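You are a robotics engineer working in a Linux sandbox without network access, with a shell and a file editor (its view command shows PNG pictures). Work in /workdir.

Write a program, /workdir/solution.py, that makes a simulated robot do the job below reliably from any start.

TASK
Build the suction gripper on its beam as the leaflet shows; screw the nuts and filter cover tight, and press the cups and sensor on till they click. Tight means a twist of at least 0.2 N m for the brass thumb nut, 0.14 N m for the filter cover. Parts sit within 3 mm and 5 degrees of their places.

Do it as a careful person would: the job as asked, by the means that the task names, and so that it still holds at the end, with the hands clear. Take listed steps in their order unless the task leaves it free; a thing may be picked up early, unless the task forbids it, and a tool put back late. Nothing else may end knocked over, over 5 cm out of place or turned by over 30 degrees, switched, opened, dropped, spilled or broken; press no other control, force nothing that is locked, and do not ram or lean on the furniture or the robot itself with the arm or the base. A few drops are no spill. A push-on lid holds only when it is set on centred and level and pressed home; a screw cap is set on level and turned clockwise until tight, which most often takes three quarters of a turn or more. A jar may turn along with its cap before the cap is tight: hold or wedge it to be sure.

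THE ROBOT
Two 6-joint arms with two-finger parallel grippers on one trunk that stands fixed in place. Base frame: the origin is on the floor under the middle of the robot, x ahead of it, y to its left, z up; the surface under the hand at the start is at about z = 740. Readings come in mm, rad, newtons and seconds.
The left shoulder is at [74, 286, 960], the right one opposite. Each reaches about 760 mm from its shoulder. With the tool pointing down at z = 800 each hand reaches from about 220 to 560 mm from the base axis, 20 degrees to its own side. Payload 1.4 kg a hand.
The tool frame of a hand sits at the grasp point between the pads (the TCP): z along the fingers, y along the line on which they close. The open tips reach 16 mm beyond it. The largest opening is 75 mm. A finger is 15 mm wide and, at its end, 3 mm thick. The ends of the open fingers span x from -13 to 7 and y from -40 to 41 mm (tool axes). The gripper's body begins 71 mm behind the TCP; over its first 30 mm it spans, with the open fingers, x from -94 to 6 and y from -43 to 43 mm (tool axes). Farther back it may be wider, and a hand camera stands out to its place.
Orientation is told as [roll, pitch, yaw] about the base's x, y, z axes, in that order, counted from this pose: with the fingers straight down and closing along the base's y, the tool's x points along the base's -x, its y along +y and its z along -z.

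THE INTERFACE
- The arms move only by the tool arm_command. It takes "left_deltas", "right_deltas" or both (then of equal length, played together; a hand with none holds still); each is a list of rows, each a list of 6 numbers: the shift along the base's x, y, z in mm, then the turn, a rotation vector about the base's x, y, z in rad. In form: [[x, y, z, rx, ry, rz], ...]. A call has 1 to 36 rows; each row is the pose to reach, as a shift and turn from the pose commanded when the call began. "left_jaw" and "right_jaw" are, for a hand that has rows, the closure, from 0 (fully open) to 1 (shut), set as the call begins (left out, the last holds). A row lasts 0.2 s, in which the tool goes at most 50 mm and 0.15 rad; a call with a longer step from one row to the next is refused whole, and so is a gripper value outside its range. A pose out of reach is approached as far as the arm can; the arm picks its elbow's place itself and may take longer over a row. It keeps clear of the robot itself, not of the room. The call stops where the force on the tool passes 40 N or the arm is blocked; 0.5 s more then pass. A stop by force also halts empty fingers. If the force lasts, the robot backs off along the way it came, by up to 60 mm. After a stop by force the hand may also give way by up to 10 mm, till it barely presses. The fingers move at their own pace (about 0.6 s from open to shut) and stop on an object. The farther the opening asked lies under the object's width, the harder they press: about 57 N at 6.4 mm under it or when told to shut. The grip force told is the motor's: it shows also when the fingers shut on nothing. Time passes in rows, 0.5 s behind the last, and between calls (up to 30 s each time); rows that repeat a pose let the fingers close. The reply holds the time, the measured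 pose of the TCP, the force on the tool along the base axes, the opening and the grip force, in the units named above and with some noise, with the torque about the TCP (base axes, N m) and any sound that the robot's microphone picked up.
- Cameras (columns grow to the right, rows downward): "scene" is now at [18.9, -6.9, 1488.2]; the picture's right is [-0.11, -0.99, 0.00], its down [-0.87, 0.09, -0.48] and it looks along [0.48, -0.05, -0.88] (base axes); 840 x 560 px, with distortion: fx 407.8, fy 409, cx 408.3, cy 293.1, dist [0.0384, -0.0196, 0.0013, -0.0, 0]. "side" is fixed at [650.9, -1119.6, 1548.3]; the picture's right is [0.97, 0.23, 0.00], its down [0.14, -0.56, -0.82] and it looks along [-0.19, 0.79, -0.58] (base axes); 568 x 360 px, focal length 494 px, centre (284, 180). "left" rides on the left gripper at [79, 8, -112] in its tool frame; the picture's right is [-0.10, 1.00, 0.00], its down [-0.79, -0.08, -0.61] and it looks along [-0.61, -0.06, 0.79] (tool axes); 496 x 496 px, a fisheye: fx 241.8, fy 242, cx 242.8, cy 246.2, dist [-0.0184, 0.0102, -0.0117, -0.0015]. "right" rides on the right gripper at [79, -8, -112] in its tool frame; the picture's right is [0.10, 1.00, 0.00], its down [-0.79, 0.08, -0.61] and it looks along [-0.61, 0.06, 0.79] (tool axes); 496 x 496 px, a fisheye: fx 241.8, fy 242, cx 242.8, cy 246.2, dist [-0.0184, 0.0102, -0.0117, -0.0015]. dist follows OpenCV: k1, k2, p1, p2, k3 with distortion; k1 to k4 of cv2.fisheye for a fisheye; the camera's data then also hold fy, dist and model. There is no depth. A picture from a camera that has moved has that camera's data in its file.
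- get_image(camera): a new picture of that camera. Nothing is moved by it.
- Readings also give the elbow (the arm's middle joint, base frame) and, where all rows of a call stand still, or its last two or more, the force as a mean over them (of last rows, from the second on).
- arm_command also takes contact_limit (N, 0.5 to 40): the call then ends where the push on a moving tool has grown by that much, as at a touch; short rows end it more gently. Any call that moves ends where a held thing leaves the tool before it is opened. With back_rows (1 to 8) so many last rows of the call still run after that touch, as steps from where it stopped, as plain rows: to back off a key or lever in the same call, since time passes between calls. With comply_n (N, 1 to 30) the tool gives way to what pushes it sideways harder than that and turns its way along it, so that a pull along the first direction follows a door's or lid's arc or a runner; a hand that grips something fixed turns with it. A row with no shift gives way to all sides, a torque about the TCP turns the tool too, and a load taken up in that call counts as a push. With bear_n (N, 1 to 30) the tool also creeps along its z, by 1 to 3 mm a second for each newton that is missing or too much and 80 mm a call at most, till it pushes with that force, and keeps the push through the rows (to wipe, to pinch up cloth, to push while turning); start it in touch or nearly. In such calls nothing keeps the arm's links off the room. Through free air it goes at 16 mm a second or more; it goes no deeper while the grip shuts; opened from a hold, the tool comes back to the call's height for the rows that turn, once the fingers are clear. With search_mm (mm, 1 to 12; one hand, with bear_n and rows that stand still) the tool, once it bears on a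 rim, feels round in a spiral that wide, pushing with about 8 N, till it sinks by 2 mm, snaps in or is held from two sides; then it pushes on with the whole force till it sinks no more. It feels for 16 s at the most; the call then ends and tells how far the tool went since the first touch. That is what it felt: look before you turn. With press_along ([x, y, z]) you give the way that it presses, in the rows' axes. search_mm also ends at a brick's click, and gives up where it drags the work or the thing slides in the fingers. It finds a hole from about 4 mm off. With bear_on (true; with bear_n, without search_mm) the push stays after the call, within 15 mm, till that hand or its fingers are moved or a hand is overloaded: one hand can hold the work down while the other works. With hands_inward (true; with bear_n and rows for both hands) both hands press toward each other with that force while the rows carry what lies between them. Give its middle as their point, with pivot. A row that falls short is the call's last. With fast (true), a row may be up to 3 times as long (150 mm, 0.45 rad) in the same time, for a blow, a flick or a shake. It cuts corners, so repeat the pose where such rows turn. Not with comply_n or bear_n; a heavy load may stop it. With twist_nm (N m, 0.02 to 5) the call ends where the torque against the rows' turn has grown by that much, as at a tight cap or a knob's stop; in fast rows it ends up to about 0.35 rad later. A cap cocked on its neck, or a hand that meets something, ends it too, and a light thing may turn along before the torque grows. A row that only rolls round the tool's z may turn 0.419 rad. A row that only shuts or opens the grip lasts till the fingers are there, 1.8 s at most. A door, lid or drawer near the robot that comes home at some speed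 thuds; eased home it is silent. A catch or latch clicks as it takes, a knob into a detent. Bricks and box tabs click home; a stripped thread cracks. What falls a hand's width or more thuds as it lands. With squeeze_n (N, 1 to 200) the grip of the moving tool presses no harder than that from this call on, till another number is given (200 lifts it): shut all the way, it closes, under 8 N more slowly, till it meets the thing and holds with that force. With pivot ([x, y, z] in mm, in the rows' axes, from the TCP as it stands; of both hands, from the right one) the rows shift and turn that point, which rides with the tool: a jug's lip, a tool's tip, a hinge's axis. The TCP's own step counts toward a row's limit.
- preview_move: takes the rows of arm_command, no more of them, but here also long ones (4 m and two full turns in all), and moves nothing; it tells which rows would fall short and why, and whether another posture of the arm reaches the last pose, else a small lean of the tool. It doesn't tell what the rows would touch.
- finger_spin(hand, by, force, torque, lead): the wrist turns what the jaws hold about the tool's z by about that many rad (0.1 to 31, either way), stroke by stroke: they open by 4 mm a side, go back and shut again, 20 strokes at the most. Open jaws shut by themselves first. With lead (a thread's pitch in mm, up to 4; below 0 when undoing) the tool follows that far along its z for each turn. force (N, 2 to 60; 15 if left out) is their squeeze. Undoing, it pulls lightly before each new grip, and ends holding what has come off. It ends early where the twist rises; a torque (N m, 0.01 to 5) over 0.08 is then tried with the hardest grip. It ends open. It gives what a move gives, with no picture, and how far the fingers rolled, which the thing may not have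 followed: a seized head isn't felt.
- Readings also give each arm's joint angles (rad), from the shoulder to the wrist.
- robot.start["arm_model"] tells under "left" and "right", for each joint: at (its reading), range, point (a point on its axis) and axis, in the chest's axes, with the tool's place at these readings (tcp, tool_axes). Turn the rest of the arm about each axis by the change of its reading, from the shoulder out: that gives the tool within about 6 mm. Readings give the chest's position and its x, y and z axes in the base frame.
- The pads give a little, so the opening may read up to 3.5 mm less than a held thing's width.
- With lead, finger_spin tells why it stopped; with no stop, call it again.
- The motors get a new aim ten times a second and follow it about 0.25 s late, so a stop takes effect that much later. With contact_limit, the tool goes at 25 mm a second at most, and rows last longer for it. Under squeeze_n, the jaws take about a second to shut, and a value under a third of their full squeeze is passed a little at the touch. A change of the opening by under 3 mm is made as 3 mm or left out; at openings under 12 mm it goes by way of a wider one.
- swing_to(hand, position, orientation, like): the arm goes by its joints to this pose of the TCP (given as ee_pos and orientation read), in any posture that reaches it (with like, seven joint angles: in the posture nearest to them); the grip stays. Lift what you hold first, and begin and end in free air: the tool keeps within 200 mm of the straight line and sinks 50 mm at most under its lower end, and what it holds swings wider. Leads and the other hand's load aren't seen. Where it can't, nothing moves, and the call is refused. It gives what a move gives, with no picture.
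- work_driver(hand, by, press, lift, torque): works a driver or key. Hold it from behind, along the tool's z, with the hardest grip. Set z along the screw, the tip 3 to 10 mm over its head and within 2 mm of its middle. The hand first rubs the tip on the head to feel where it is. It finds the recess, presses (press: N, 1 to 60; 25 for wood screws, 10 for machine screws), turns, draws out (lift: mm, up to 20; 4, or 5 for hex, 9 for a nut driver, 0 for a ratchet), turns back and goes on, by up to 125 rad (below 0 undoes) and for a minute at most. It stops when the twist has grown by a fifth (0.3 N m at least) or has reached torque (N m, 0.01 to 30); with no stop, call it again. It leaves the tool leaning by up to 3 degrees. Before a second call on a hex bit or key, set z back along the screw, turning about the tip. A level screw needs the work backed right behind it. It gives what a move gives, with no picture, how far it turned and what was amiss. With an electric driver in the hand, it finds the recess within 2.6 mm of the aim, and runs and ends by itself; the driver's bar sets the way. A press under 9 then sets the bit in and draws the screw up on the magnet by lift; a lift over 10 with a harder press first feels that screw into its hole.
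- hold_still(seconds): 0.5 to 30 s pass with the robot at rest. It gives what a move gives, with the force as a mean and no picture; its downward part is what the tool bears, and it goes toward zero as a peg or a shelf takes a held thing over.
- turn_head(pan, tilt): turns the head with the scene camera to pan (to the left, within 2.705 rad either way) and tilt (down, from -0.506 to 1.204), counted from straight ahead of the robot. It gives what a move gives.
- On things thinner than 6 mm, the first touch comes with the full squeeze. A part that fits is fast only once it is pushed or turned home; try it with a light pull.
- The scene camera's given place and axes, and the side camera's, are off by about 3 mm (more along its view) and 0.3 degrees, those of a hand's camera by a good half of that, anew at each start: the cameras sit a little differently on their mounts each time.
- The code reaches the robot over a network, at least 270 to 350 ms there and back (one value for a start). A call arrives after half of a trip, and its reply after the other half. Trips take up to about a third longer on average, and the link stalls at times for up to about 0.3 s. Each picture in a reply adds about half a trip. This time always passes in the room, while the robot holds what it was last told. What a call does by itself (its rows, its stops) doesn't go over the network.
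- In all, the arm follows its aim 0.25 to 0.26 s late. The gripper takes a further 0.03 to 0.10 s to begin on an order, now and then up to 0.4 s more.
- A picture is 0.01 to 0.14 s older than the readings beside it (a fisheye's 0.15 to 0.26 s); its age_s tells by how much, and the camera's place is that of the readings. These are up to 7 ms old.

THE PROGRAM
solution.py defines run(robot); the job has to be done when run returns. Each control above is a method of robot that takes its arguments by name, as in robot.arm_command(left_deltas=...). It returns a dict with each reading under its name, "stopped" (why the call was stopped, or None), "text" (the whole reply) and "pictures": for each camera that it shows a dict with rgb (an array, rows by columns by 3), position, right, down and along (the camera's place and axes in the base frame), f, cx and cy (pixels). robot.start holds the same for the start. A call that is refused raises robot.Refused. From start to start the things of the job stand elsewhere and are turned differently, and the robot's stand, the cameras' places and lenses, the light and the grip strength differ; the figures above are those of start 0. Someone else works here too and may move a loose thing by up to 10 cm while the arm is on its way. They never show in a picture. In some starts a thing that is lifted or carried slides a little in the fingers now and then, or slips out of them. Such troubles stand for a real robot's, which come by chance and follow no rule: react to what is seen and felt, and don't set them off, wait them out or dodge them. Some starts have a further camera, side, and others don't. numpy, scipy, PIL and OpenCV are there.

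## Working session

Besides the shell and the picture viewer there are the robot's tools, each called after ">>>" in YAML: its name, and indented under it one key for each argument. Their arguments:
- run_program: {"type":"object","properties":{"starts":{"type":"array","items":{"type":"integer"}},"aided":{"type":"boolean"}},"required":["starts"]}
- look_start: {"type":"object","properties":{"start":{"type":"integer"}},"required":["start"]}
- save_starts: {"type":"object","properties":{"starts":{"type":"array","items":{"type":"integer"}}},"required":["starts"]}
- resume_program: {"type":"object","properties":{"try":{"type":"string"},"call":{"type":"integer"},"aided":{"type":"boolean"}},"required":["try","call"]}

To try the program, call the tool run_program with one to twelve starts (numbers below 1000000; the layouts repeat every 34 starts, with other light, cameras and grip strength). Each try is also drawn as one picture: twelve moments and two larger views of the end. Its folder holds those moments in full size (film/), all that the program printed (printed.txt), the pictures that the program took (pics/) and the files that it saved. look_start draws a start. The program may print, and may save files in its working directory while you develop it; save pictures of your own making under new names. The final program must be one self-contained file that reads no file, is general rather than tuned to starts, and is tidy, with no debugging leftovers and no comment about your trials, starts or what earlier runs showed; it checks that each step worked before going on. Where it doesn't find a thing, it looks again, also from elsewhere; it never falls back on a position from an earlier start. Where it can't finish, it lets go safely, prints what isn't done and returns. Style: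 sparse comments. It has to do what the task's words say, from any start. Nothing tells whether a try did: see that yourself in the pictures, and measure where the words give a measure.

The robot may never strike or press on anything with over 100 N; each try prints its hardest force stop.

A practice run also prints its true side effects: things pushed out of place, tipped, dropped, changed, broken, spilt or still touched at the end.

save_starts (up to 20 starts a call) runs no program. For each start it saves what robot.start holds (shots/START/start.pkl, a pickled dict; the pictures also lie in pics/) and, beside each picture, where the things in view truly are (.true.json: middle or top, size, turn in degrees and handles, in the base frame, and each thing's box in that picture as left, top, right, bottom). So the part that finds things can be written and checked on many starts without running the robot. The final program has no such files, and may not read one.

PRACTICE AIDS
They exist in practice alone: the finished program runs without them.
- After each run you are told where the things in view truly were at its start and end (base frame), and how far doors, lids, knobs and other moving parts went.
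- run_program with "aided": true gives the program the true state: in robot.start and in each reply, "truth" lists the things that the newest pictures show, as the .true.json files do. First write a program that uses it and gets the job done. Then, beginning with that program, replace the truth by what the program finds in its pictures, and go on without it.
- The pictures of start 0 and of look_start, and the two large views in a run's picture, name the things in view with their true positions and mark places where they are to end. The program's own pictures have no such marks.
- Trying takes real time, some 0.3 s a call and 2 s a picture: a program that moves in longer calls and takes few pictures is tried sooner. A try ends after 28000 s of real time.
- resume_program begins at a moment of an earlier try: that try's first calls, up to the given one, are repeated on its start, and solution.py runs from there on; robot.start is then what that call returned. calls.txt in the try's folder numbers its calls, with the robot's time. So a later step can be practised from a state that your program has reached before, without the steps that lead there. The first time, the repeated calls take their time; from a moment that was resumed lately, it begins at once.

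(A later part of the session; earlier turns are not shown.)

>>> run_program:
  starts: [2,8,18,23,13,1,28,32,16,31,19,17]
  aided: true

```text
start 2: the program ran to its end; ended at 1682 s after 682 calls; force stops 0; side effects: none; picture: runs/042_start2/film.png
truly, at the start (base frame, mm): blue cross arm middle [388.0, 58.0, 763.0], turned 9.0 degrees; blue cross arm middle [440.0, 52.0, 763.0], turned -177.0 degrees; blue cross arm middle [405.0, 218.0, 763.0], turned 171.0 degrees; blue cross arm middle [478.0, 336.0, 763.0], turned -161.0 degrees; white filter element middle [341.0, -217.0, 751.0], turned 122.0 degrees; brass thumb nut middle [636.0, 374.0, 752.0], turned -69.0 degrees; red suction cup middle [512.0, 151.0, 751.0], turned 69.0 degrees; red suction cup middle [463.0, -329.0, 751.0], turned 143.0 degrees; brass thumb nut middle [524.0, 52.0, 747.0], turned 145.0 degrees; red suction cup middle [518.0, -202.0, 751.0], turned 110.0 degrees; red suction cup middle [455.0, -409.0, 751.0], turned 24.0 degrees; brass thumb nut middle [516.0, 105.0, 747.0], turned 84.0 degrees; red suction cup middle [660.0, -107.0, 751.0], turned -70.0 degrees; red suction cup middle [679.0, -232.0, 751.0], turned 165.0 degrees; brass thumb nut middle [758.0, 222.0, 747.0], turned 9.0 degrees; red suction cup middle [656.0, -32.0, 751.0], turned 87.0 degrees
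truly, at the end (base frame, mm): blue cross arm middle [593.0, -70.0, 798.0], turned -90.0 degrees; blue cross arm middle [593.0, -162.0, 798.0], turned 90.0 degrees; blue cross arm middle [593.0, 23.0, 798.0], turned -90.0 degrees; blue cross arm middle [594.0, 116.0, 798.0], turned 90.0 degrees; white filter element middle [592.0, -221.0, 806.0], turned 118.0 degrees; brass thumb nut middle [636.0, 374.0, 752.0], turned -69.0 degrees; red suction cup middle [512.0, 151.0, 751.0], turned 69.0 degrees; red suction cup middle [463.0, -329.0, 751.0], turned 143.0 degrees; brass thumb nut middle [524.0, 52.0, 747.0], turned 145.0 degrees; red suction cup middle [518.0, -202.0, 751.0], turned 110.0 degrees; red suction cup middle [455.0, -409.0, 751.0], turned 24.0 degrees; brass thumb nut middle [411.0, 85.0, 747.0], turned 91.0 degrees; red suction cup middle [406.0, -293.0, 751.0], turned -64.0 degrees; red suction cup middle [679.0, -232.0, 751.0], turned 165.0 degrees; brass thumb nut middle [754.0, 224.0, 752.0], turned 100.0 degrees; red suction cup middle [659.0, -91.0, 750.0], turned -10.0 degrees
Stopped: end
Not done: nut, nut, nut, nut, cup, cup, cup, cup, cup, cup, cup, cup

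start 8: the program ran to its end; ended at 822 s after 395 calls; force stops 0; side effects: none; picture: runs/042_start8/film.png
truly, at the start (base frame, mm): blue cross arm middle [477.0, 212.0, 763.0], turned -168.0 degrees; blue cross arm middle [675.0, 134.0, 763.0], turned -16.0 degrees; blue cross arm middle [412.0, 277.0, 763.0], turned 4.0 degrees; blue cross arm middle [660.0, 434.0, 763.0], turned -83.0 degrees; white filter element middle [401.0, -232.0, 751.0], turned -78.0 degrees; brass thumb nut middle [482.0, 384.0, 747.0], turned 25.0 degrees; red suction cup middle [429.0, 84.0, 751.0], turned 134.0 degrees; red suction cup middle [514.0, -197.0, 751.0], turned -18.0 degrees; brass thumb nut middle [480.0, 40.0, 747.0], turned -156.0 degrees; red suction cup middle [541.0, 160.0, 751.0], turned 168.0 degrees; red suction cup middle [547.0, -371.0, 751.0], turned -98.0 degrees; brass thumb nut middle [378.0, 387.0, 747.0], turned 99.0 degrees; red suction cup middle [391.0, 154.0, 751.0], turned -52.0 degrees; red suction cup middle [439.0, -318.0, 751.0], turned -37.0 degrees; brass thumb nut middle [696.0, 383.0, 747.0], turned -102.0 degrees; red suction cup middle [494.0, -28.0, 751.0], turned 21.0 degrees
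truly, at the end (base frame, mm): blue cross arm middle [593.0, 73.0, 798.0], turned -90.0 degrees; blue cross arm middle [592.0, -112.0, 798.0], turned -90.0 degrees; blue cross arm middle [593.0, 166.0, 798.0], turned 90.0 degrees; blue cross arm middle [593.0, -19.0, 798.0], turned -90.0 degrees; white filter element middle [592.0, -171.0, 806.0], turned -79.0 degrees; brass thumb nut middle [482.0, 384.0, 747.0], turned 25.0 degrees; red suction cup middle [429.0, 84.0, 751.0], turned 134.0 degrees; red suction cup middle [514.0, -197.0, 751.0], turned -18.0 degrees; brass thumb nut middle [480.0, 40.0, 747.0], turned -156.0 degrees; red suction cup middle [370.0, 101.0, 751.0], turned 150.0 degrees; red suction cup middle [547.0, -371.0, 751.0], turned -98.0 degrees; brass thumb nut middle [378.0, 387.0, 747.0], turned 99.0 degrees; red suction cup middle [391.0, 154.0, 751.0], turned -52.0 degrees; red suction cup middle [439.0, -318.0, 751.0], turned -37.0 degrees; brass thumb nut middle [696.0, 383.0, 747.0], turned -102.0 degrees; red suction cup middle [494.0, -28.0, 751.0], turned 21.0 degrees
Stopped: end
Not done: nut, nut, nut, nut, cup, cup, cup, cup, cup, cup, cup, cup

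start 18: the program ran to its end; ended at 885 s after 421 calls; force stops 0; side effects: none; picture: runs/042_start18/film.png
truly, at the start (base frame, mm): blue cross arm middle [484.0, 143.0, 763.0], turned -8.0 degrees; blue cross arm middle [677.0, 149.0, 763.0], turned 15.0 degrees; blue cross arm middle [792.0, 387.0, 763.0], turned 166.0 degrees; blue cross arm middle [452.0, 381.0, 763.0], turned -177.0 degrees; white filter element middle [666.0, -346.0, 751.0], turned 147.0 degrees; brass thumb nut middle [542.0, 224.0, 747.0], turned -68.0 degrees; red suction cup middle [471.0, -302.0, 751.0], turned 150.0 degrees; red suction cup middle [510.0, 0.0, 751.0], turned -6.0 degrees; brass thumb nut middle [419.0, 222.0, 747.0], turned -118.0 degrees; red suction cup middle [342.0, -203.0, 751.0], turned 147.0 degrees; red suction cup middle [485.0, -249.0, 751.0], turned 46.0 degrees; brass thumb nut middle [688.0, 344.0, 747.0], turned -107.0 degrees; red suction cup middle [366.0, 163.0, 751.0], turned -177.0 degrees; red suction cup middle [468.0, 17.0, 751.0], turned -86.0 degrees; brass thumb nut middle [680.0, 252.0, 747.0], turned -35.0 degrees; red suction cup middle [350.0, 14.0, 751.0], turned 161.0 degrees
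truly, at the end (base frame, mm): blue cross arm middle [593.0, -19.0, 798.0], turned -90.0 degrees; blue cross arm middle [593.0, 166.0, 798.0], turned 90.0 degrees; blue cross arm middle [592.0, -112.0, 798.0], turned 90.0 degrees; blue cross arm middle [593.0, 73.0, 798.0], turned 90.0 degrees; white filter element middle [593.0, -171.0, 806.0], turned 159.0 degrees; brass thumb nut middle [542.0, 224.0, 747.0], turned -68.0 degrees; red suction cup middle [471.0, -302.0, 751.0], turned 150.0 degrees; red suction cup middle [510.0, 0.0, 751.0], turned -6.0 degrees; brass thumb nut middle [419.0, 222.0, 747.0], turned -118.0 degrees; red suction cup middle [342.0, -203.0, 751.0], turned 147.0 degrees; red suction cup middle [485.0, -249.0, 751.0], turned 46.0 degrees; brass thumb nut middle [688.0, 344.0, 747.0], turned -107.0 degrees; red suction cup middle [366.0, 163.0, 751.0], turned -177.0 degrees; red suction cup middle [468.0, 17.0, 751.0], turned -86.0 degrees; brass thumb nut middle [680.0, 252.0, 747.0], turned -35.0 degrees; red suction cup middle [350.0, 14.0, 751.0], turned 161.0 degrees
Stopped: end
Not done: nut, nut, nut, nut, cup, cup, cup, cup, cup, cup, cup, cup

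start 23: the program ran to its end; ended at 1224 s after 543 calls; force stops 2, the hardest at 40 N; side effects: gr nut board was pushed out of place; picture: runs/042_start23/film.png
truly, at the start (base frame, mm): blue cross arm middle [505.0, 16.0, 763.0], turned -172.0 degrees; blue cross arm middle [455.0, 92.0, 763.0], turned -1.0 degrees; blue cross arm middle [552.0, 395.0, 763.0], turned 55.0 degrees; blue cross arm middle [412.0, 319.0, 763.0], turned 130.0 degrees; white filter element middle [530.0, -234.0, 751.0], turned 98.0 degrees; brass thumb nut middle [464.0, 223.0, 747.0], turned 107.0 degrees; red suction cup middle [362.0, 162.0, 751.0], turned 33.0 degrees; red suction cup middle [689.0, -46.0, 751.0], turned 167.0 degrees; brass thumb nut middle [672.0, 178.0, 747.0], turned 26.0 degrees; red suction cup middle [341.0, -118.0, 751.0], turned -161.0 degrees; red suction cup middle [680.0, -137.0, 751.0], turned 51.0 degrees; brass thumb nut middle [793.0, 272.0, 747.0], turned -178.0 degrees; red suction cup middle [517.0, -120.0, 751.0], turned 18.0 degrees; red suction cup middle [484.0, -379.0, 751.0], turned 96.0 degrees; brass thumb nut middle [662.0, 121.0, 747.0], turned 57.0 degrees; red suction cup middle [458.0, -86.0, 759.0], turned 42.0 degrees
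truly, at the end (base frame, mm): blue cross arm middle [593.0, 23.0, 798.0], turned -90.0 degrees; blue cross arm middle [592.0, -69.0, 798.0], turned -90.0 degrees; blue cross arm middle [592.0, -162.0, 798.0], turned -90.0 degrees; blue cross arm middle [593.0, 116.0, 798.0], turned 90.0 degrees; white filter element middle [592.0, -221.0, 806.0], turned 98.0 degrees; brass thumb nut middle [464.0, 223.0, 747.0], turned 107.0 degrees; red suction cup middle [362.0, 162.0, 751.0], turned 33.0 degrees; red suction cup middle [502.0, -433.0, 751.0], turned 128.0 degrees; brass thumb nut middle [672.0, 178.0, 747.0], turned 26.0 degrees; red suction cup middle [341.0, -118.0, 751.0], turned -161.0 degrees; red suction cup middle [563.0, -440.0, 751.0], turned 21.0 degrees; brass thumb nut middle [743.0, 270.0, 747.0], turned -2.0 degrees; red suction cup middle [517.0, -120.0, 751.0], turned 18.0 degrees; red suction cup middle [484.0, -379.0, 751.0], turned 96.0 degrees; brass thumb nut middle [394.0, 85.0, 747.0], turned 42.0 degrees; red suction cup middle [458.0, -86.0, 759.0], turned 42.0 degrees
Stopped: end
Not done: nut, nut, nut, nut, cup, cup, cup, cup, cup, cup, cup, cup

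start 13: the program ran to its end; ended at 930 s after 451 calls; force stops 0; side effects: none; picture: runs/042_start13/film.png
truly, at the start (base frame, mm): blue cross arm middle [654.0, 103.0, 763.0], turned 175.0 degrees; blue cross arm middle [445.0, 94.0, 763.0], turned 10.0 degrees; blue cross arm middle [389.0, 327.0, 763.0], turned 22.0 degrees; blue cross arm middle [473.0, 354.0, 763.0], turned 15.0 degrees; white filter element middle [674.0, -347.0, 751.0], turned -170.0 degrees; brass thumb nut middle [473.0, 204.0, 747.0], turned 83.0 degrees; red suction cup middle [429.0, -182.0, 759.0], turned 81.0 degrees; red suction cup middle [660.0, -145.0, 751.0], turned 151.0 degrees; brass thumb nut middle [531.0, 158.0, 747.0], turned -54.0 degrees; red suction cup middle [381.0, 85.0, 751.0], turned -26.0 degrees; red suction cup middle [358.0, -126.0, 751.0], turned 92.0 degrees; brass thumb nut middle [504.0, 77.0, 747.0], turned -124.0 degrees; red suction cup middle [365.0, 39.0, 751.0], turned -10.0 degrees; red suction cup middle [485.0, -258.0, 751.0], turned 167.0 degrees; brass thumb nut middle [731.0, 254.0, 747.0], turned -24.0 degrees; red suction cup middle [534.0, -42.0, 751.0], turned -19.0 degrees
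truly, at the end (base frame, mm): blue cross arm middle [593.0, -19.0, 798.0], turned -90.0 degrees; blue cross arm middle [593.0, -112.0, 798.0], turned -90.0 degrees; blue cross arm middle [594.0, 73.0, 798.0], turned 90.0 degrees; blue cross arm middle [594.0, 166.0, 798.0], turned -90.0 degrees; white filter element middle [592.0, -171.0, 806.0], turned -147.0 degrees; brass thumb nut middle [396.0, 264.0, 747.0], turned 105.0 degrees; red suction cup middle [429.0, -182.0, 759.0], turned 81.0 degrees; red suction cup middle [378.0, -373.0, 751.0], turned 114.0 degrees; brass thumb nut middle [409.0, 204.0, 747.0], turned -52.0 degrees; red suction cup middle [381.0, 85.0, 751.0], turned -26.0 degrees; red suction cup middle [358.0, -126.0, 751.0], turned 92.0 degrees; brass thumb nut middle [504.0, 77.0, 747.0], turned -124.0 degrees; red suction cup middle [365.0, 39.0, 751.0], turned -10.0 degrees; red suction cup middle [485.0, -258.0, 751.0], turned 167.0 degrees; brass thumb nut middle [731.0, 254.0, 747.0], turned -24.0 degrees; red suction cup middle [449.0, 38.0, 751.0], turned -3.0 degrees
Stopped: end
Not done: nut, nut, nut, nut, cup, cup, cup, cup, cup, cup, cup, cup

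start 1: the program ran to its end; ended at 1065 s after 477 calls; force stops 0; side effects: none; picture: runs/042_start1/film.png
truly, at the start (base frame, mm): blue cross arm middle [514.0, -31.0, 763.0], turned -178.0 degrees; blue cross arm middle [419.0, 131.0, 763.0], turned -162.0 degrees; blue cross arm middle [398.0, 334.0, 763.0], turned 12.0 degrees; blue cross arm middle [487.0, 295.0, 763.0], turned 9.0 degrees; white filter element middle [488.0, -379.0, 751.0], turned 97.0 degrees; brass thumb nut middle [459.0, 430.0, 747.0], turned 150.0 degrees; red suction cup middle [522.0, -171.0, 751.0], turned 0.0 degrees; red suction cup middle [722.0, -211.0, 751.0], turned 75.0 degrees; brass thumb nut middle [668.0, 77.0, 747.0], turned 35.0 degrees; red suction cup middle [369.0, -166.0, 750.0], turned -97.0 degrees; red suction cup middle [550.0, -371.0, 751.0], turned 163.0 degrees; brass thumb nut middle [734.0, 343.0, 747.0], turned -167.0 degrees; red suction cup middle [654.0, 17.0, 751.0], turned -164.0 degrees; red suction cup middle [383.0, -92.0, 759.0], turned 167.0 degrees; brass thumb nut middle [509.0, 154.0, 747.0], turned -98.0 degrees; red suction cup middle [359.0, 107.0, 751.0], turned -169.0 degrees
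truly, at the end (base frame, mm): blue cross arm middle [592.0, -112.0, 798.0], turned 90.0 degrees; blue cross arm middle [593.0, -19.0, 798.0], turned 90.0 degrees; blue cross arm middle [593.0, 166.0, 798.0], turned 90.0 degrees; blue cross arm middle [593.0, 74.0, 798.0], turned 90.0 degrees; brass thumb nut middle [459.0, 430.0, 747.0], turned 150.0 degrees; red suction cup middle [522.0, -171.0, 751.0], turned 0.0 degrees; red suction cup middle [722.0, -211.0, 751.0], turned 75.0 degrees; brass thumb nut middle [426.0, 299.0, 747.0], turned 51.0 degrees; red suction cup middle [369.0, -166.0, 750.0], turned -97.0 degrees; red suction cup middle [550.0, -371.0, 751.0], turned 163.0 degrees; brass thumb nut middle [734.0, 343.0, 747.0], turned -167.0 degrees; red suction cup middle [383.0, 47.0, 751.0], turned 173.0 degrees; red suction cup middle [383.0, -92.0, 759.0], turned 167.0 degrees; brass thumb nut middle [459.0, 189.0, 747.0], turned -97.0 degrees; red suction cup middle [359.0, 107.0, 751.0], turned -169.0 degrees; red suction cup middle [403.0, -229.0, 751.0], turned 117.0 degrees
Stopped: end
Not done: nut, nut, nut, nut, cup, cup, cup, cup, cup, cup, cup, cup

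start 28: the program ran to its end; ended at 1041 s after 511 calls; force stops 0; side effects: none; picture: runs/042_start28/film.png
truly, at the start (base frame, mm): blue cross arm middle [381.0, 36.0, 763.0], turned -162.0 degrees; blue cross arm middle [454.0, 32.0, 763.0], turned 4.0 degrees; blue cross arm middle [408.0, 265.0, 763.0], turned 31.0 degrees; blue cross arm middle [429.0, 370.0, 763.0], turned -87.0 degrees; white filter element middle [535.0, -187.0, 751.0], turned 176.0 degrees; brass thumb nut middle [642.0, 376.0, 747.0], turned -174.0 degrees; red suction cup middle [442.0, -280.0, 751.0], turned -60.0 degrees; red suction cup middle [657.0, -182.0, 751.0], turned -156.0 degrees; brass thumb nut middle [668.0, 29.0, 747.0], turned -63.0 degrees; red suction cup middle [527.0, 62.0, 751.0], turned -50.0 degrees; red suction cup middle [493.0, -398.0, 751.0], turned 17.0 degrees; brass thumb nut middle [709.0, 304.0, 747.0], turned -176.0 degrees; red suction cup middle [343.0, -177.0, 751.0], turned 15.0 degrees; red suction cup middle [402.0, 150.0, 751.0], turned 45.0 degrees; brass thumb nut middle [495.0, 217.0, 747.0], turned 90.0 degrees; red suction cup middle [390.0, -334.0, 751.0], turned 20.0 degrees
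truly, at the end (base frame, mm): blue cross arm middle [593.0, -161.0, 798.0], turned 89.0 degrees; blue cross arm middle [593.0, -69.0, 798.0], turned -90.0 degrees; blue cross arm middle [593.0, 23.0, 798.0], turned 90.0 degrees; blue cross arm middle [593.0, 115.0, 798.0], turned -90.0 degrees; white filter element middle [593.0, -221.0, 806.0], turned 103.0 degrees; brass thumb nut middle [642.0, 376.0, 747.0], turned -174.0 degrees; red suction cup middle [442.0, -280.0, 751.0], turned -60.0 degrees; red suction cup middle [429.0, -386.0, 751.0], turned 172.0 degrees; brass thumb nut middle [477.0, 275.0, 747.0], turned -28.0 degrees; red suction cup middle [527.0, 62.0, 751.0], turned -50.0 degrees; red suction cup middle [493.0, -398.0, 751.0], turned 17.0 degrees; brass thumb nut middle [709.0, 304.0, 747.0], turned -176.0 degrees; red suction cup middle [343.0, -177.0, 751.0], turned 15.0 degrees; red suction cup middle [402.0, 150.0, 751.0], turned 45.0 degrees; brass thumb nut middle [495.0, 217.0, 747.0], turned 90.0 degrees; red suction cup middle [390.0, -334.0, 751.0], turned 20.0 degrees
Stopped: end
Not done: nut, nut, nut, nut, cup, cup, cup, cup, cup, cup, cup, cup

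start 32: the program ran to its end; ended at 1019 s after 489 calls; force stops 0; side effects: none; picture: runs/042_start32/film.png
truly, at the start (base frame, mm): blue cross arm middle [433.0, 163.0, 763.0], turned -86.0 degrees; blue cross arm middle [678.0, -122.0, 763.0], turned -9.0 degrees; blue cross arm middle [373.0, 319.0, 763.0], turned -25.0 degrees; blue cross arm middle [470.0, 347.0, 763.0], turned 2.0 degrees; white filter element middle [400.0, -289.0, 751.0], turned -22.0 degrees; brass thumb nut middle [709.0, 416.0, 747.0], turned -153.0 degrees; red suction cup middle [519.0, -59.0, 751.0], turned 127.0 degrees; red suction cup middle [509.0, -253.0, 751.0], turned -155.0 degrees; brass thumb nut middle [608.0, 322.0, 755.0], turned -8.0 degrees; red suction cup middle [414.0, -48.0, 759.0], turned -134.0 degrees; red suction cup middle [429.0, -340.0, 751.0], turned 132.0 degrees; brass thumb nut middle [444.0, 68.0, 747.0], turned 139.0 degrees; red suction cup middle [432.0, -211.0, 751.0], turned -81.0 degrees; red suction cup middle [521.0, 109.0, 751.0], turned -123.0 degrees; brass thumb nut middle [659.0, 182.0, 747.0], turned -5.0 degrees; red suction cup middle [684.0, 100.0, 751.0], turned 180.0 degrees
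truly, at the end (base frame, mm): blue cross arm middle [592.0, -19.0, 798.0], turned -90.0 degrees; blue cross arm middle [592.0, -112.0, 798.0], turned -90.0 degrees; blue cross arm middle [592.0, 73.0, 798.0], turned -90.0 degrees; blue cross arm middle [593.0, 165.0, 798.0], turned -90.0 degrees; white filter element middle [593.0, -171.0, 806.0], turned -8.0 degrees; brass thumb nut middle [709.0, 416.0, 747.0], turned -153.0 degrees; red suction cup middle [519.0, -59.0, 751.0], turned 127.0 degrees; red suction cup middle [509.0, -253.0, 751.0], turned -155.0 degrees; brass thumb nut middle [608.0, 322.0, 755.0], turned -8.0 degrees; red suction cup middle [414.0, -48.0, 759.0], turned -134.0 degrees; red suction cup middle [429.0, -340.0, 751.0], turned 132.0 degrees; brass thumb nut middle [444.0, 68.0, 747.0], turned 139.0 degrees; red suction cup middle [432.0, -211.0, 751.0], turned -81.0 degrees; red suction cup middle [521.0, 109.0, 751.0], turned -123.0 degrees; brass thumb nut middle [382.0, 88.0, 747.0], turned -41.0 degrees; red suction cup middle [455.0, 395.0, 751.0], turned -154.0 degrees
Stopped: end
Not done: nut, nut, nut, nut, cup, cup, cup, cup, cup, cup, cup, cup

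start 16: the program ran to its end; ended at 1969 s after 770 calls; force stops 1, the hardest at 40 N; side effects: gr filter board was pushed out of place; picture: runs/042_start16/film.png
truly, at the start (base frame, mm): blue cross arm middle [451.0, 118.0, 763.0], turned 9.0 degrees; blue cross arm middle [506.0, 122.0, 763.0], turned -1.0 degrees; blue cross arm middle [450.0, 281.0, 763.0], turned -6.0 degrees; blue cross arm middle [529.0, 322.0, 763.0], turned -3.0 degrees; white filter element middle [555.0, -337.0, 751.0], turned 19.0 degrees; brass thumb nut middle [580.0, 213.0, 747.0], turned -173.0 degrees; red suction cup middle [783.0, -127.0, 751.0], turned -153.0 degrees; red suction cup middle [394.0, 272.0, 751.0], turned 87.0 degrees; brass thumb nut middle [591.0, -41.0, 747.0], turned 69.0 degrees; red suction cup middle [536.0, -8.0, 759.0], turned -118.0 degrees; red suction cup middle [442.0, -367.0, 751.0], turned 103.0 degrees; brass thumb nut middle [573.0, 324.0, 751.0], turned 112.0 degrees; red suction cup middle [409.0, -233.0, 751.0], turned -42.0 degrees; red suction cup middle [401.0, 12.0, 751.0], turned -114.0 degrees; brass thumb nut middle [715.0, 367.0, 747.0], turned 17.0 degrees; red suction cup middle [782.0, -178.0, 751.0], turned 152.0 degrees
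truly, at the end (base frame, mm): blue cross arm middle [643.0, -112.0, 798.0], turned -90.0 degrees; blue cross arm middle [643.0, -20.0, 798.0], turned -90.0 degrees; blue cross arm middle [643.0, 73.0, 798.0], turned -90.0 degrees; blue cross arm middle [643.0, 165.0, 798.0], turned -90.0 degrees; white filter element middle [643.0, -171.0, 806.0], turned 45.0 degrees; brass thumb nut middle [580.0, 213.0, 747.0], turned -173.0 degrees; red suction cup middle [783.0, -127.0, 751.0], turned -153.0 degrees; red suction cup middle [394.0, 272.0, 751.0], turned 87.0 degrees; brass thumb nut middle [428.0, 71.0, 747.0], turned 99.0 degrees; red suction cup middle [536.0, -8.0, 759.0], turned -118.0 degrees; red suction cup middle [442.0, -367.0, 751.0], turned 103.0 degrees; brass thumb nut middle [573.0, 324.0, 751.0], turned 112.0 degrees; red suction cup middle [409.0, -233.0, 751.0], turned -42.0 degrees; red suction cup middle [401.0, 12.0, 751.0], turned -114.0 degrees; brass thumb nut middle [715.0, 367.0, 747.0], turned 17.0 degrees; red suction cup middle [440.0, -288.0, 750.0], turned -68.0 degrees
Stopped: end
Not done: nut, nut, nut, nut, cup, cup, cup, cup, cup, cup, cup, cup, sensor

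start 31: the program ran to its end; ended at 1119 s after 432 calls; force stops 0; side effects: none; picture: runs/042_start31/film.png
truly, at the start (base frame, mm): blue cross arm middle [293.0, 56.0, 763.0], turned 6.0 degrees; blue cross arm middle [369.0, 46.0, 763.0], turned -9.0 degrees; blue cross arm middle [395.0, 329.0, 763.0], turned -180.0 degrees; blue cross arm middle [317.0, 244.0, 763.0], turned 179.0 degrees; white filter element middle [318.0, -349.0, 751.0], turned -176.0 degrees; brass thumb nut middle [599.0, 235.0, 747.0], turned 94.0 degrees; red suction cup middle [421.0, -122.0, 751.0], turned -106.0 degrees; red suction cup middle [438.0, -59.0, 751.0], turned -81.0 degrees; brass thumb nut middle [564.0, 133.0, 747.0], turned 86.0 degrees; red suction cup middle [550.0, -264.0, 751.0], turned 46.0 degrees; red suction cup middle [398.0, -75.0, 751.0], turned 170.0 degrees; brass thumb nut middle [467.0, 328.0, 755.0], turned -33.0 degrees; red suction cup middle [251.0, 169.0, 751.0], turned -145.0 degrees; red suction cup middle [714.0, -251.0, 751.0], turned 110.0 degrees; brass thumb nut middle [404.0, 215.0, 747.0], turned -99.0 degrees; red suction cup middle [261.0, -332.0, 751.0], turned -137.0 degrees
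truly, at the end (base frame, mm): blue cross arm middle [492.0, -161.0, 798.0], turned -90.0 degrees; blue cross arm middle [493.0, -69.0, 798.0], turned -90.0 degrees; blue cross arm middle [395.0, 329.0, 763.0], turned -180.0 degrees; blue cross arm middle [493.0, 116.0, 798.0], turned -90.0 degrees; white filter element middle [318.0, -349.0, 751.0], turned -176.0 degrees; brass thumb nut middle [599.0, 235.0, 747.0], turned 94.0 degrees; red suction cup middle [421.0, -122.0, 751.0], turned -106.0 degrees; red suction cup middle [467.0, -405.0, 751.0], turned -125.0 degrees; brass thumb nut middle [368.0, -14.0, 747.0], turned 62.0 degrees; red suction cup middle [550.0, -264.0, 751.0], turned 46.0 degrees; red suction cup middle [398.0, -75.0, 751.0], turned 170.0 degrees; brass thumb nut middle [467.0, 328.0, 755.0], turned -33.0 degrees; red suction cup middle [251.0, 169.0, 751.0], turned -145.0 degrees; red suction cup middle [714.0, -251.0, 751.0], turned 110.0 degrees; brass thumb nut middle [404.0, 215.0, 747.0], turned -99.0 degrees; red suction cup middle [261.0, -332.0, 751.0], turned -137.0 degrees
Stopped: the cross arm takes too many tries
Not done: cross arm, nut, nut, nut, nut, cup, cup, cup, cup, cup, cup, cup, cup, filter, cover, sensor

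start 19: the program ran to its end; ended at 943 s after 438 calls; force stops 0; side effects: none; picture: runs/042_start19/film.png
truly, at the start (base frame, mm): blue cross arm middle [372.0, 95.0, 763.0], turned -11.0 degrees; blue cross arm middle [428.0, -24.0, 763.0], turned 177.0 degrees; blue cross arm middle [285.0, 197.0, 763.0], turned -16.0 degrees; blue cross arm middle [365.0, 298.0, 763.0], turned 4.0 degrees; white filter element middle [686.0, -230.0, 751.0], turned -62.0 degrees; brass thumb nut middle [615.0, 275.0, 747.0], turned 93.0 degrees; red suction cup middle [288.0, -283.0, 751.0], turned 14.0 degrees; red suction cup middle [551.0, -65.0, 751.0], turned 75.0 degrees; brass thumb nut middle [430.0, 82.0, 747.0], turned 55.0 degrees; red suction cup middle [425.0, -379.0, 751.0], turned -74.0 degrees; red suction cup middle [392.0, -226.0, 751.0], turned 180.0 degrees; brass thumb nut middle [552.0, 153.0, 747.0], turned -115.0 degrees; red suction cup middle [252.0, 18.0, 751.0], turned 60.0 degrees; red suction cup middle [570.0, 101.0, 751.0], turned -13.0 degrees; brass thumb nut middle [585.0, 329.0, 747.0], turned 140.0 degrees; red suction cup middle [330.0, -303.0, 751.0], turned -14.0 degrees
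truly, at the end (base frame, mm): blue cross arm middle [493.0, -19.0, 798.0], turned -90.0 degrees; blue cross arm middle [494.0, -111.0, 798.0], turned 90.0 degrees; blue cross arm middle [493.0, 166.0, 798.0], turned 90.0 degrees; blue cross arm middle [493.0, 74.0, 798.0], turned 90.0 degrees; white filter element middle [493.0, -171.0, 806.0], turned -60.0 degrees; brass thumb nut middle [615.0, 275.0, 747.0], turned 93.0 degrees; red suction cup middle [288.0, -283.0, 751.0], turned 14.0 degrees; red suction cup middle [399.0, -289.0, 751.0], turned 80.0 degrees; brass thumb nut middle [383.0, 33.0, 747.0], turned 53.0 degrees; red suction cup middle [425.0, -379.0, 751.0], turned -74.0 degrees; red suction cup middle [392.0, -226.0, 751.0], turned 180.0 degrees; brass thumb nut middle [373.0, 114.0, 747.0], turned -130.0 degrees; red suction cup middle [252.0, 18.0, 751.0], turned 60.0 degrees; red suction cup middle [323.0, 152.0, 751.0], turned -30.0 degrees; brass thumb nut middle [585.0, 329.0, 747.0], turned 140.0 degrees; red suction cup middle [330.0, -303.0, 751.0], turned -14.0 degrees
Stopped: end
Not done: nut, nut, nut, nut, cup, cup, cup, cup, cup, cup, cup, cup

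start 17: the program ran to its end; ended at 897 s after 438 calls; force stops 0; side effects: none; picture: runs/042_start17/film.png
truly, at the start (base frame, mm): blue cross arm middle [284.0, 91.0, 763.0], turned -21.0 degrees; blue cross arm middle [355.0, 51.0, 763.0], turned -6.0 degrees; blue cross arm middle [287.0, 257.0, 763.0], turned 18.0 degrees; blue cross arm middle [419.0, 53.0, 763.0], turned -177.0 degrees; white filter element middle [562.0, -172.0, 751.0], turned 108.0 degrees; brass thumb nut middle [680.0, 224.0, 747.0], turned -46.0 degrees; red suction cup middle [256.0, -276.0, 751.0], turned -49.0 degrees; red suction cup middle [346.0, -268.0, 751.0], turned -118.0 degrees; brass thumb nut middle [503.0, 366.0, 747.0], turned 22.0 degrees; red suction cup middle [402.0, -209.0, 751.0], turned -164.0 degrees; red suction cup middle [380.0, -336.0, 751.0], turned 147.0 degrees; brass thumb nut middle [445.0, 374.0, 747.0], turned 32.0 degrees; red suction cup middle [554.0, -55.0, 751.0], turned -20.0 degrees; red suction cup middle [453.0, -408.0, 751.0], turned -17.0 degrees; brass thumb nut middle [611.0, 230.0, 747.0], turned 68.0 degrees; red suction cup middle [340.0, -98.0, 759.0], turned -17.0 degrees
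truly, at the end (base frame, mm): blue cross arm middle [493.0, -69.0, 798.0], turned -90.0 degrees; blue cross arm middle [493.0, -161.0, 798.0], turned -91.0 degrees; blue cross arm middle [494.0, 116.0, 798.0], turned 90.0 degrees; blue cross arm middle [493.0, 24.0, 798.0], turned -91.0 degrees; white filter element middle [492.0, -220.0, 806.0], turned 101.0 degrees; red suction cup middle [256.0, -276.0, 751.0], turned -49.0 degrees; red suction cup middle [346.0, -268.0, 751.0], turned -118.0 degrees; brass thumb nut middle [503.0, 366.0, 747.0], turned 22.0 degrees; red suction cup middle [402.0, -209.0, 751.0], turned -164.0 degrees; red suction cup middle [380.0, -336.0, 751.0], turned 147.0 degrees; brass thumb nut middle [445.0, 374.0, 747.0], turned 32.0 degrees; red suction cup middle [328.0, 12.0, 751.0], turned 10.0 degrees; red suction cup middle [453.0, -408.0, 751.0], turned -17.0 degrees; brass thumb nut middle [611.0, 230.0, 747.0], turned 68.0 degrees; red suction cup middle [340.0, -98.0, 759.0], turned -17.0 degrees; red suction cup middle [577.0, 286.0, 751.0], turned 128.0 degrees
Stopped: end
Not done: nut, nut, nut, nut, cup, cup, cup, cup, cup, cup, cup, cup
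```

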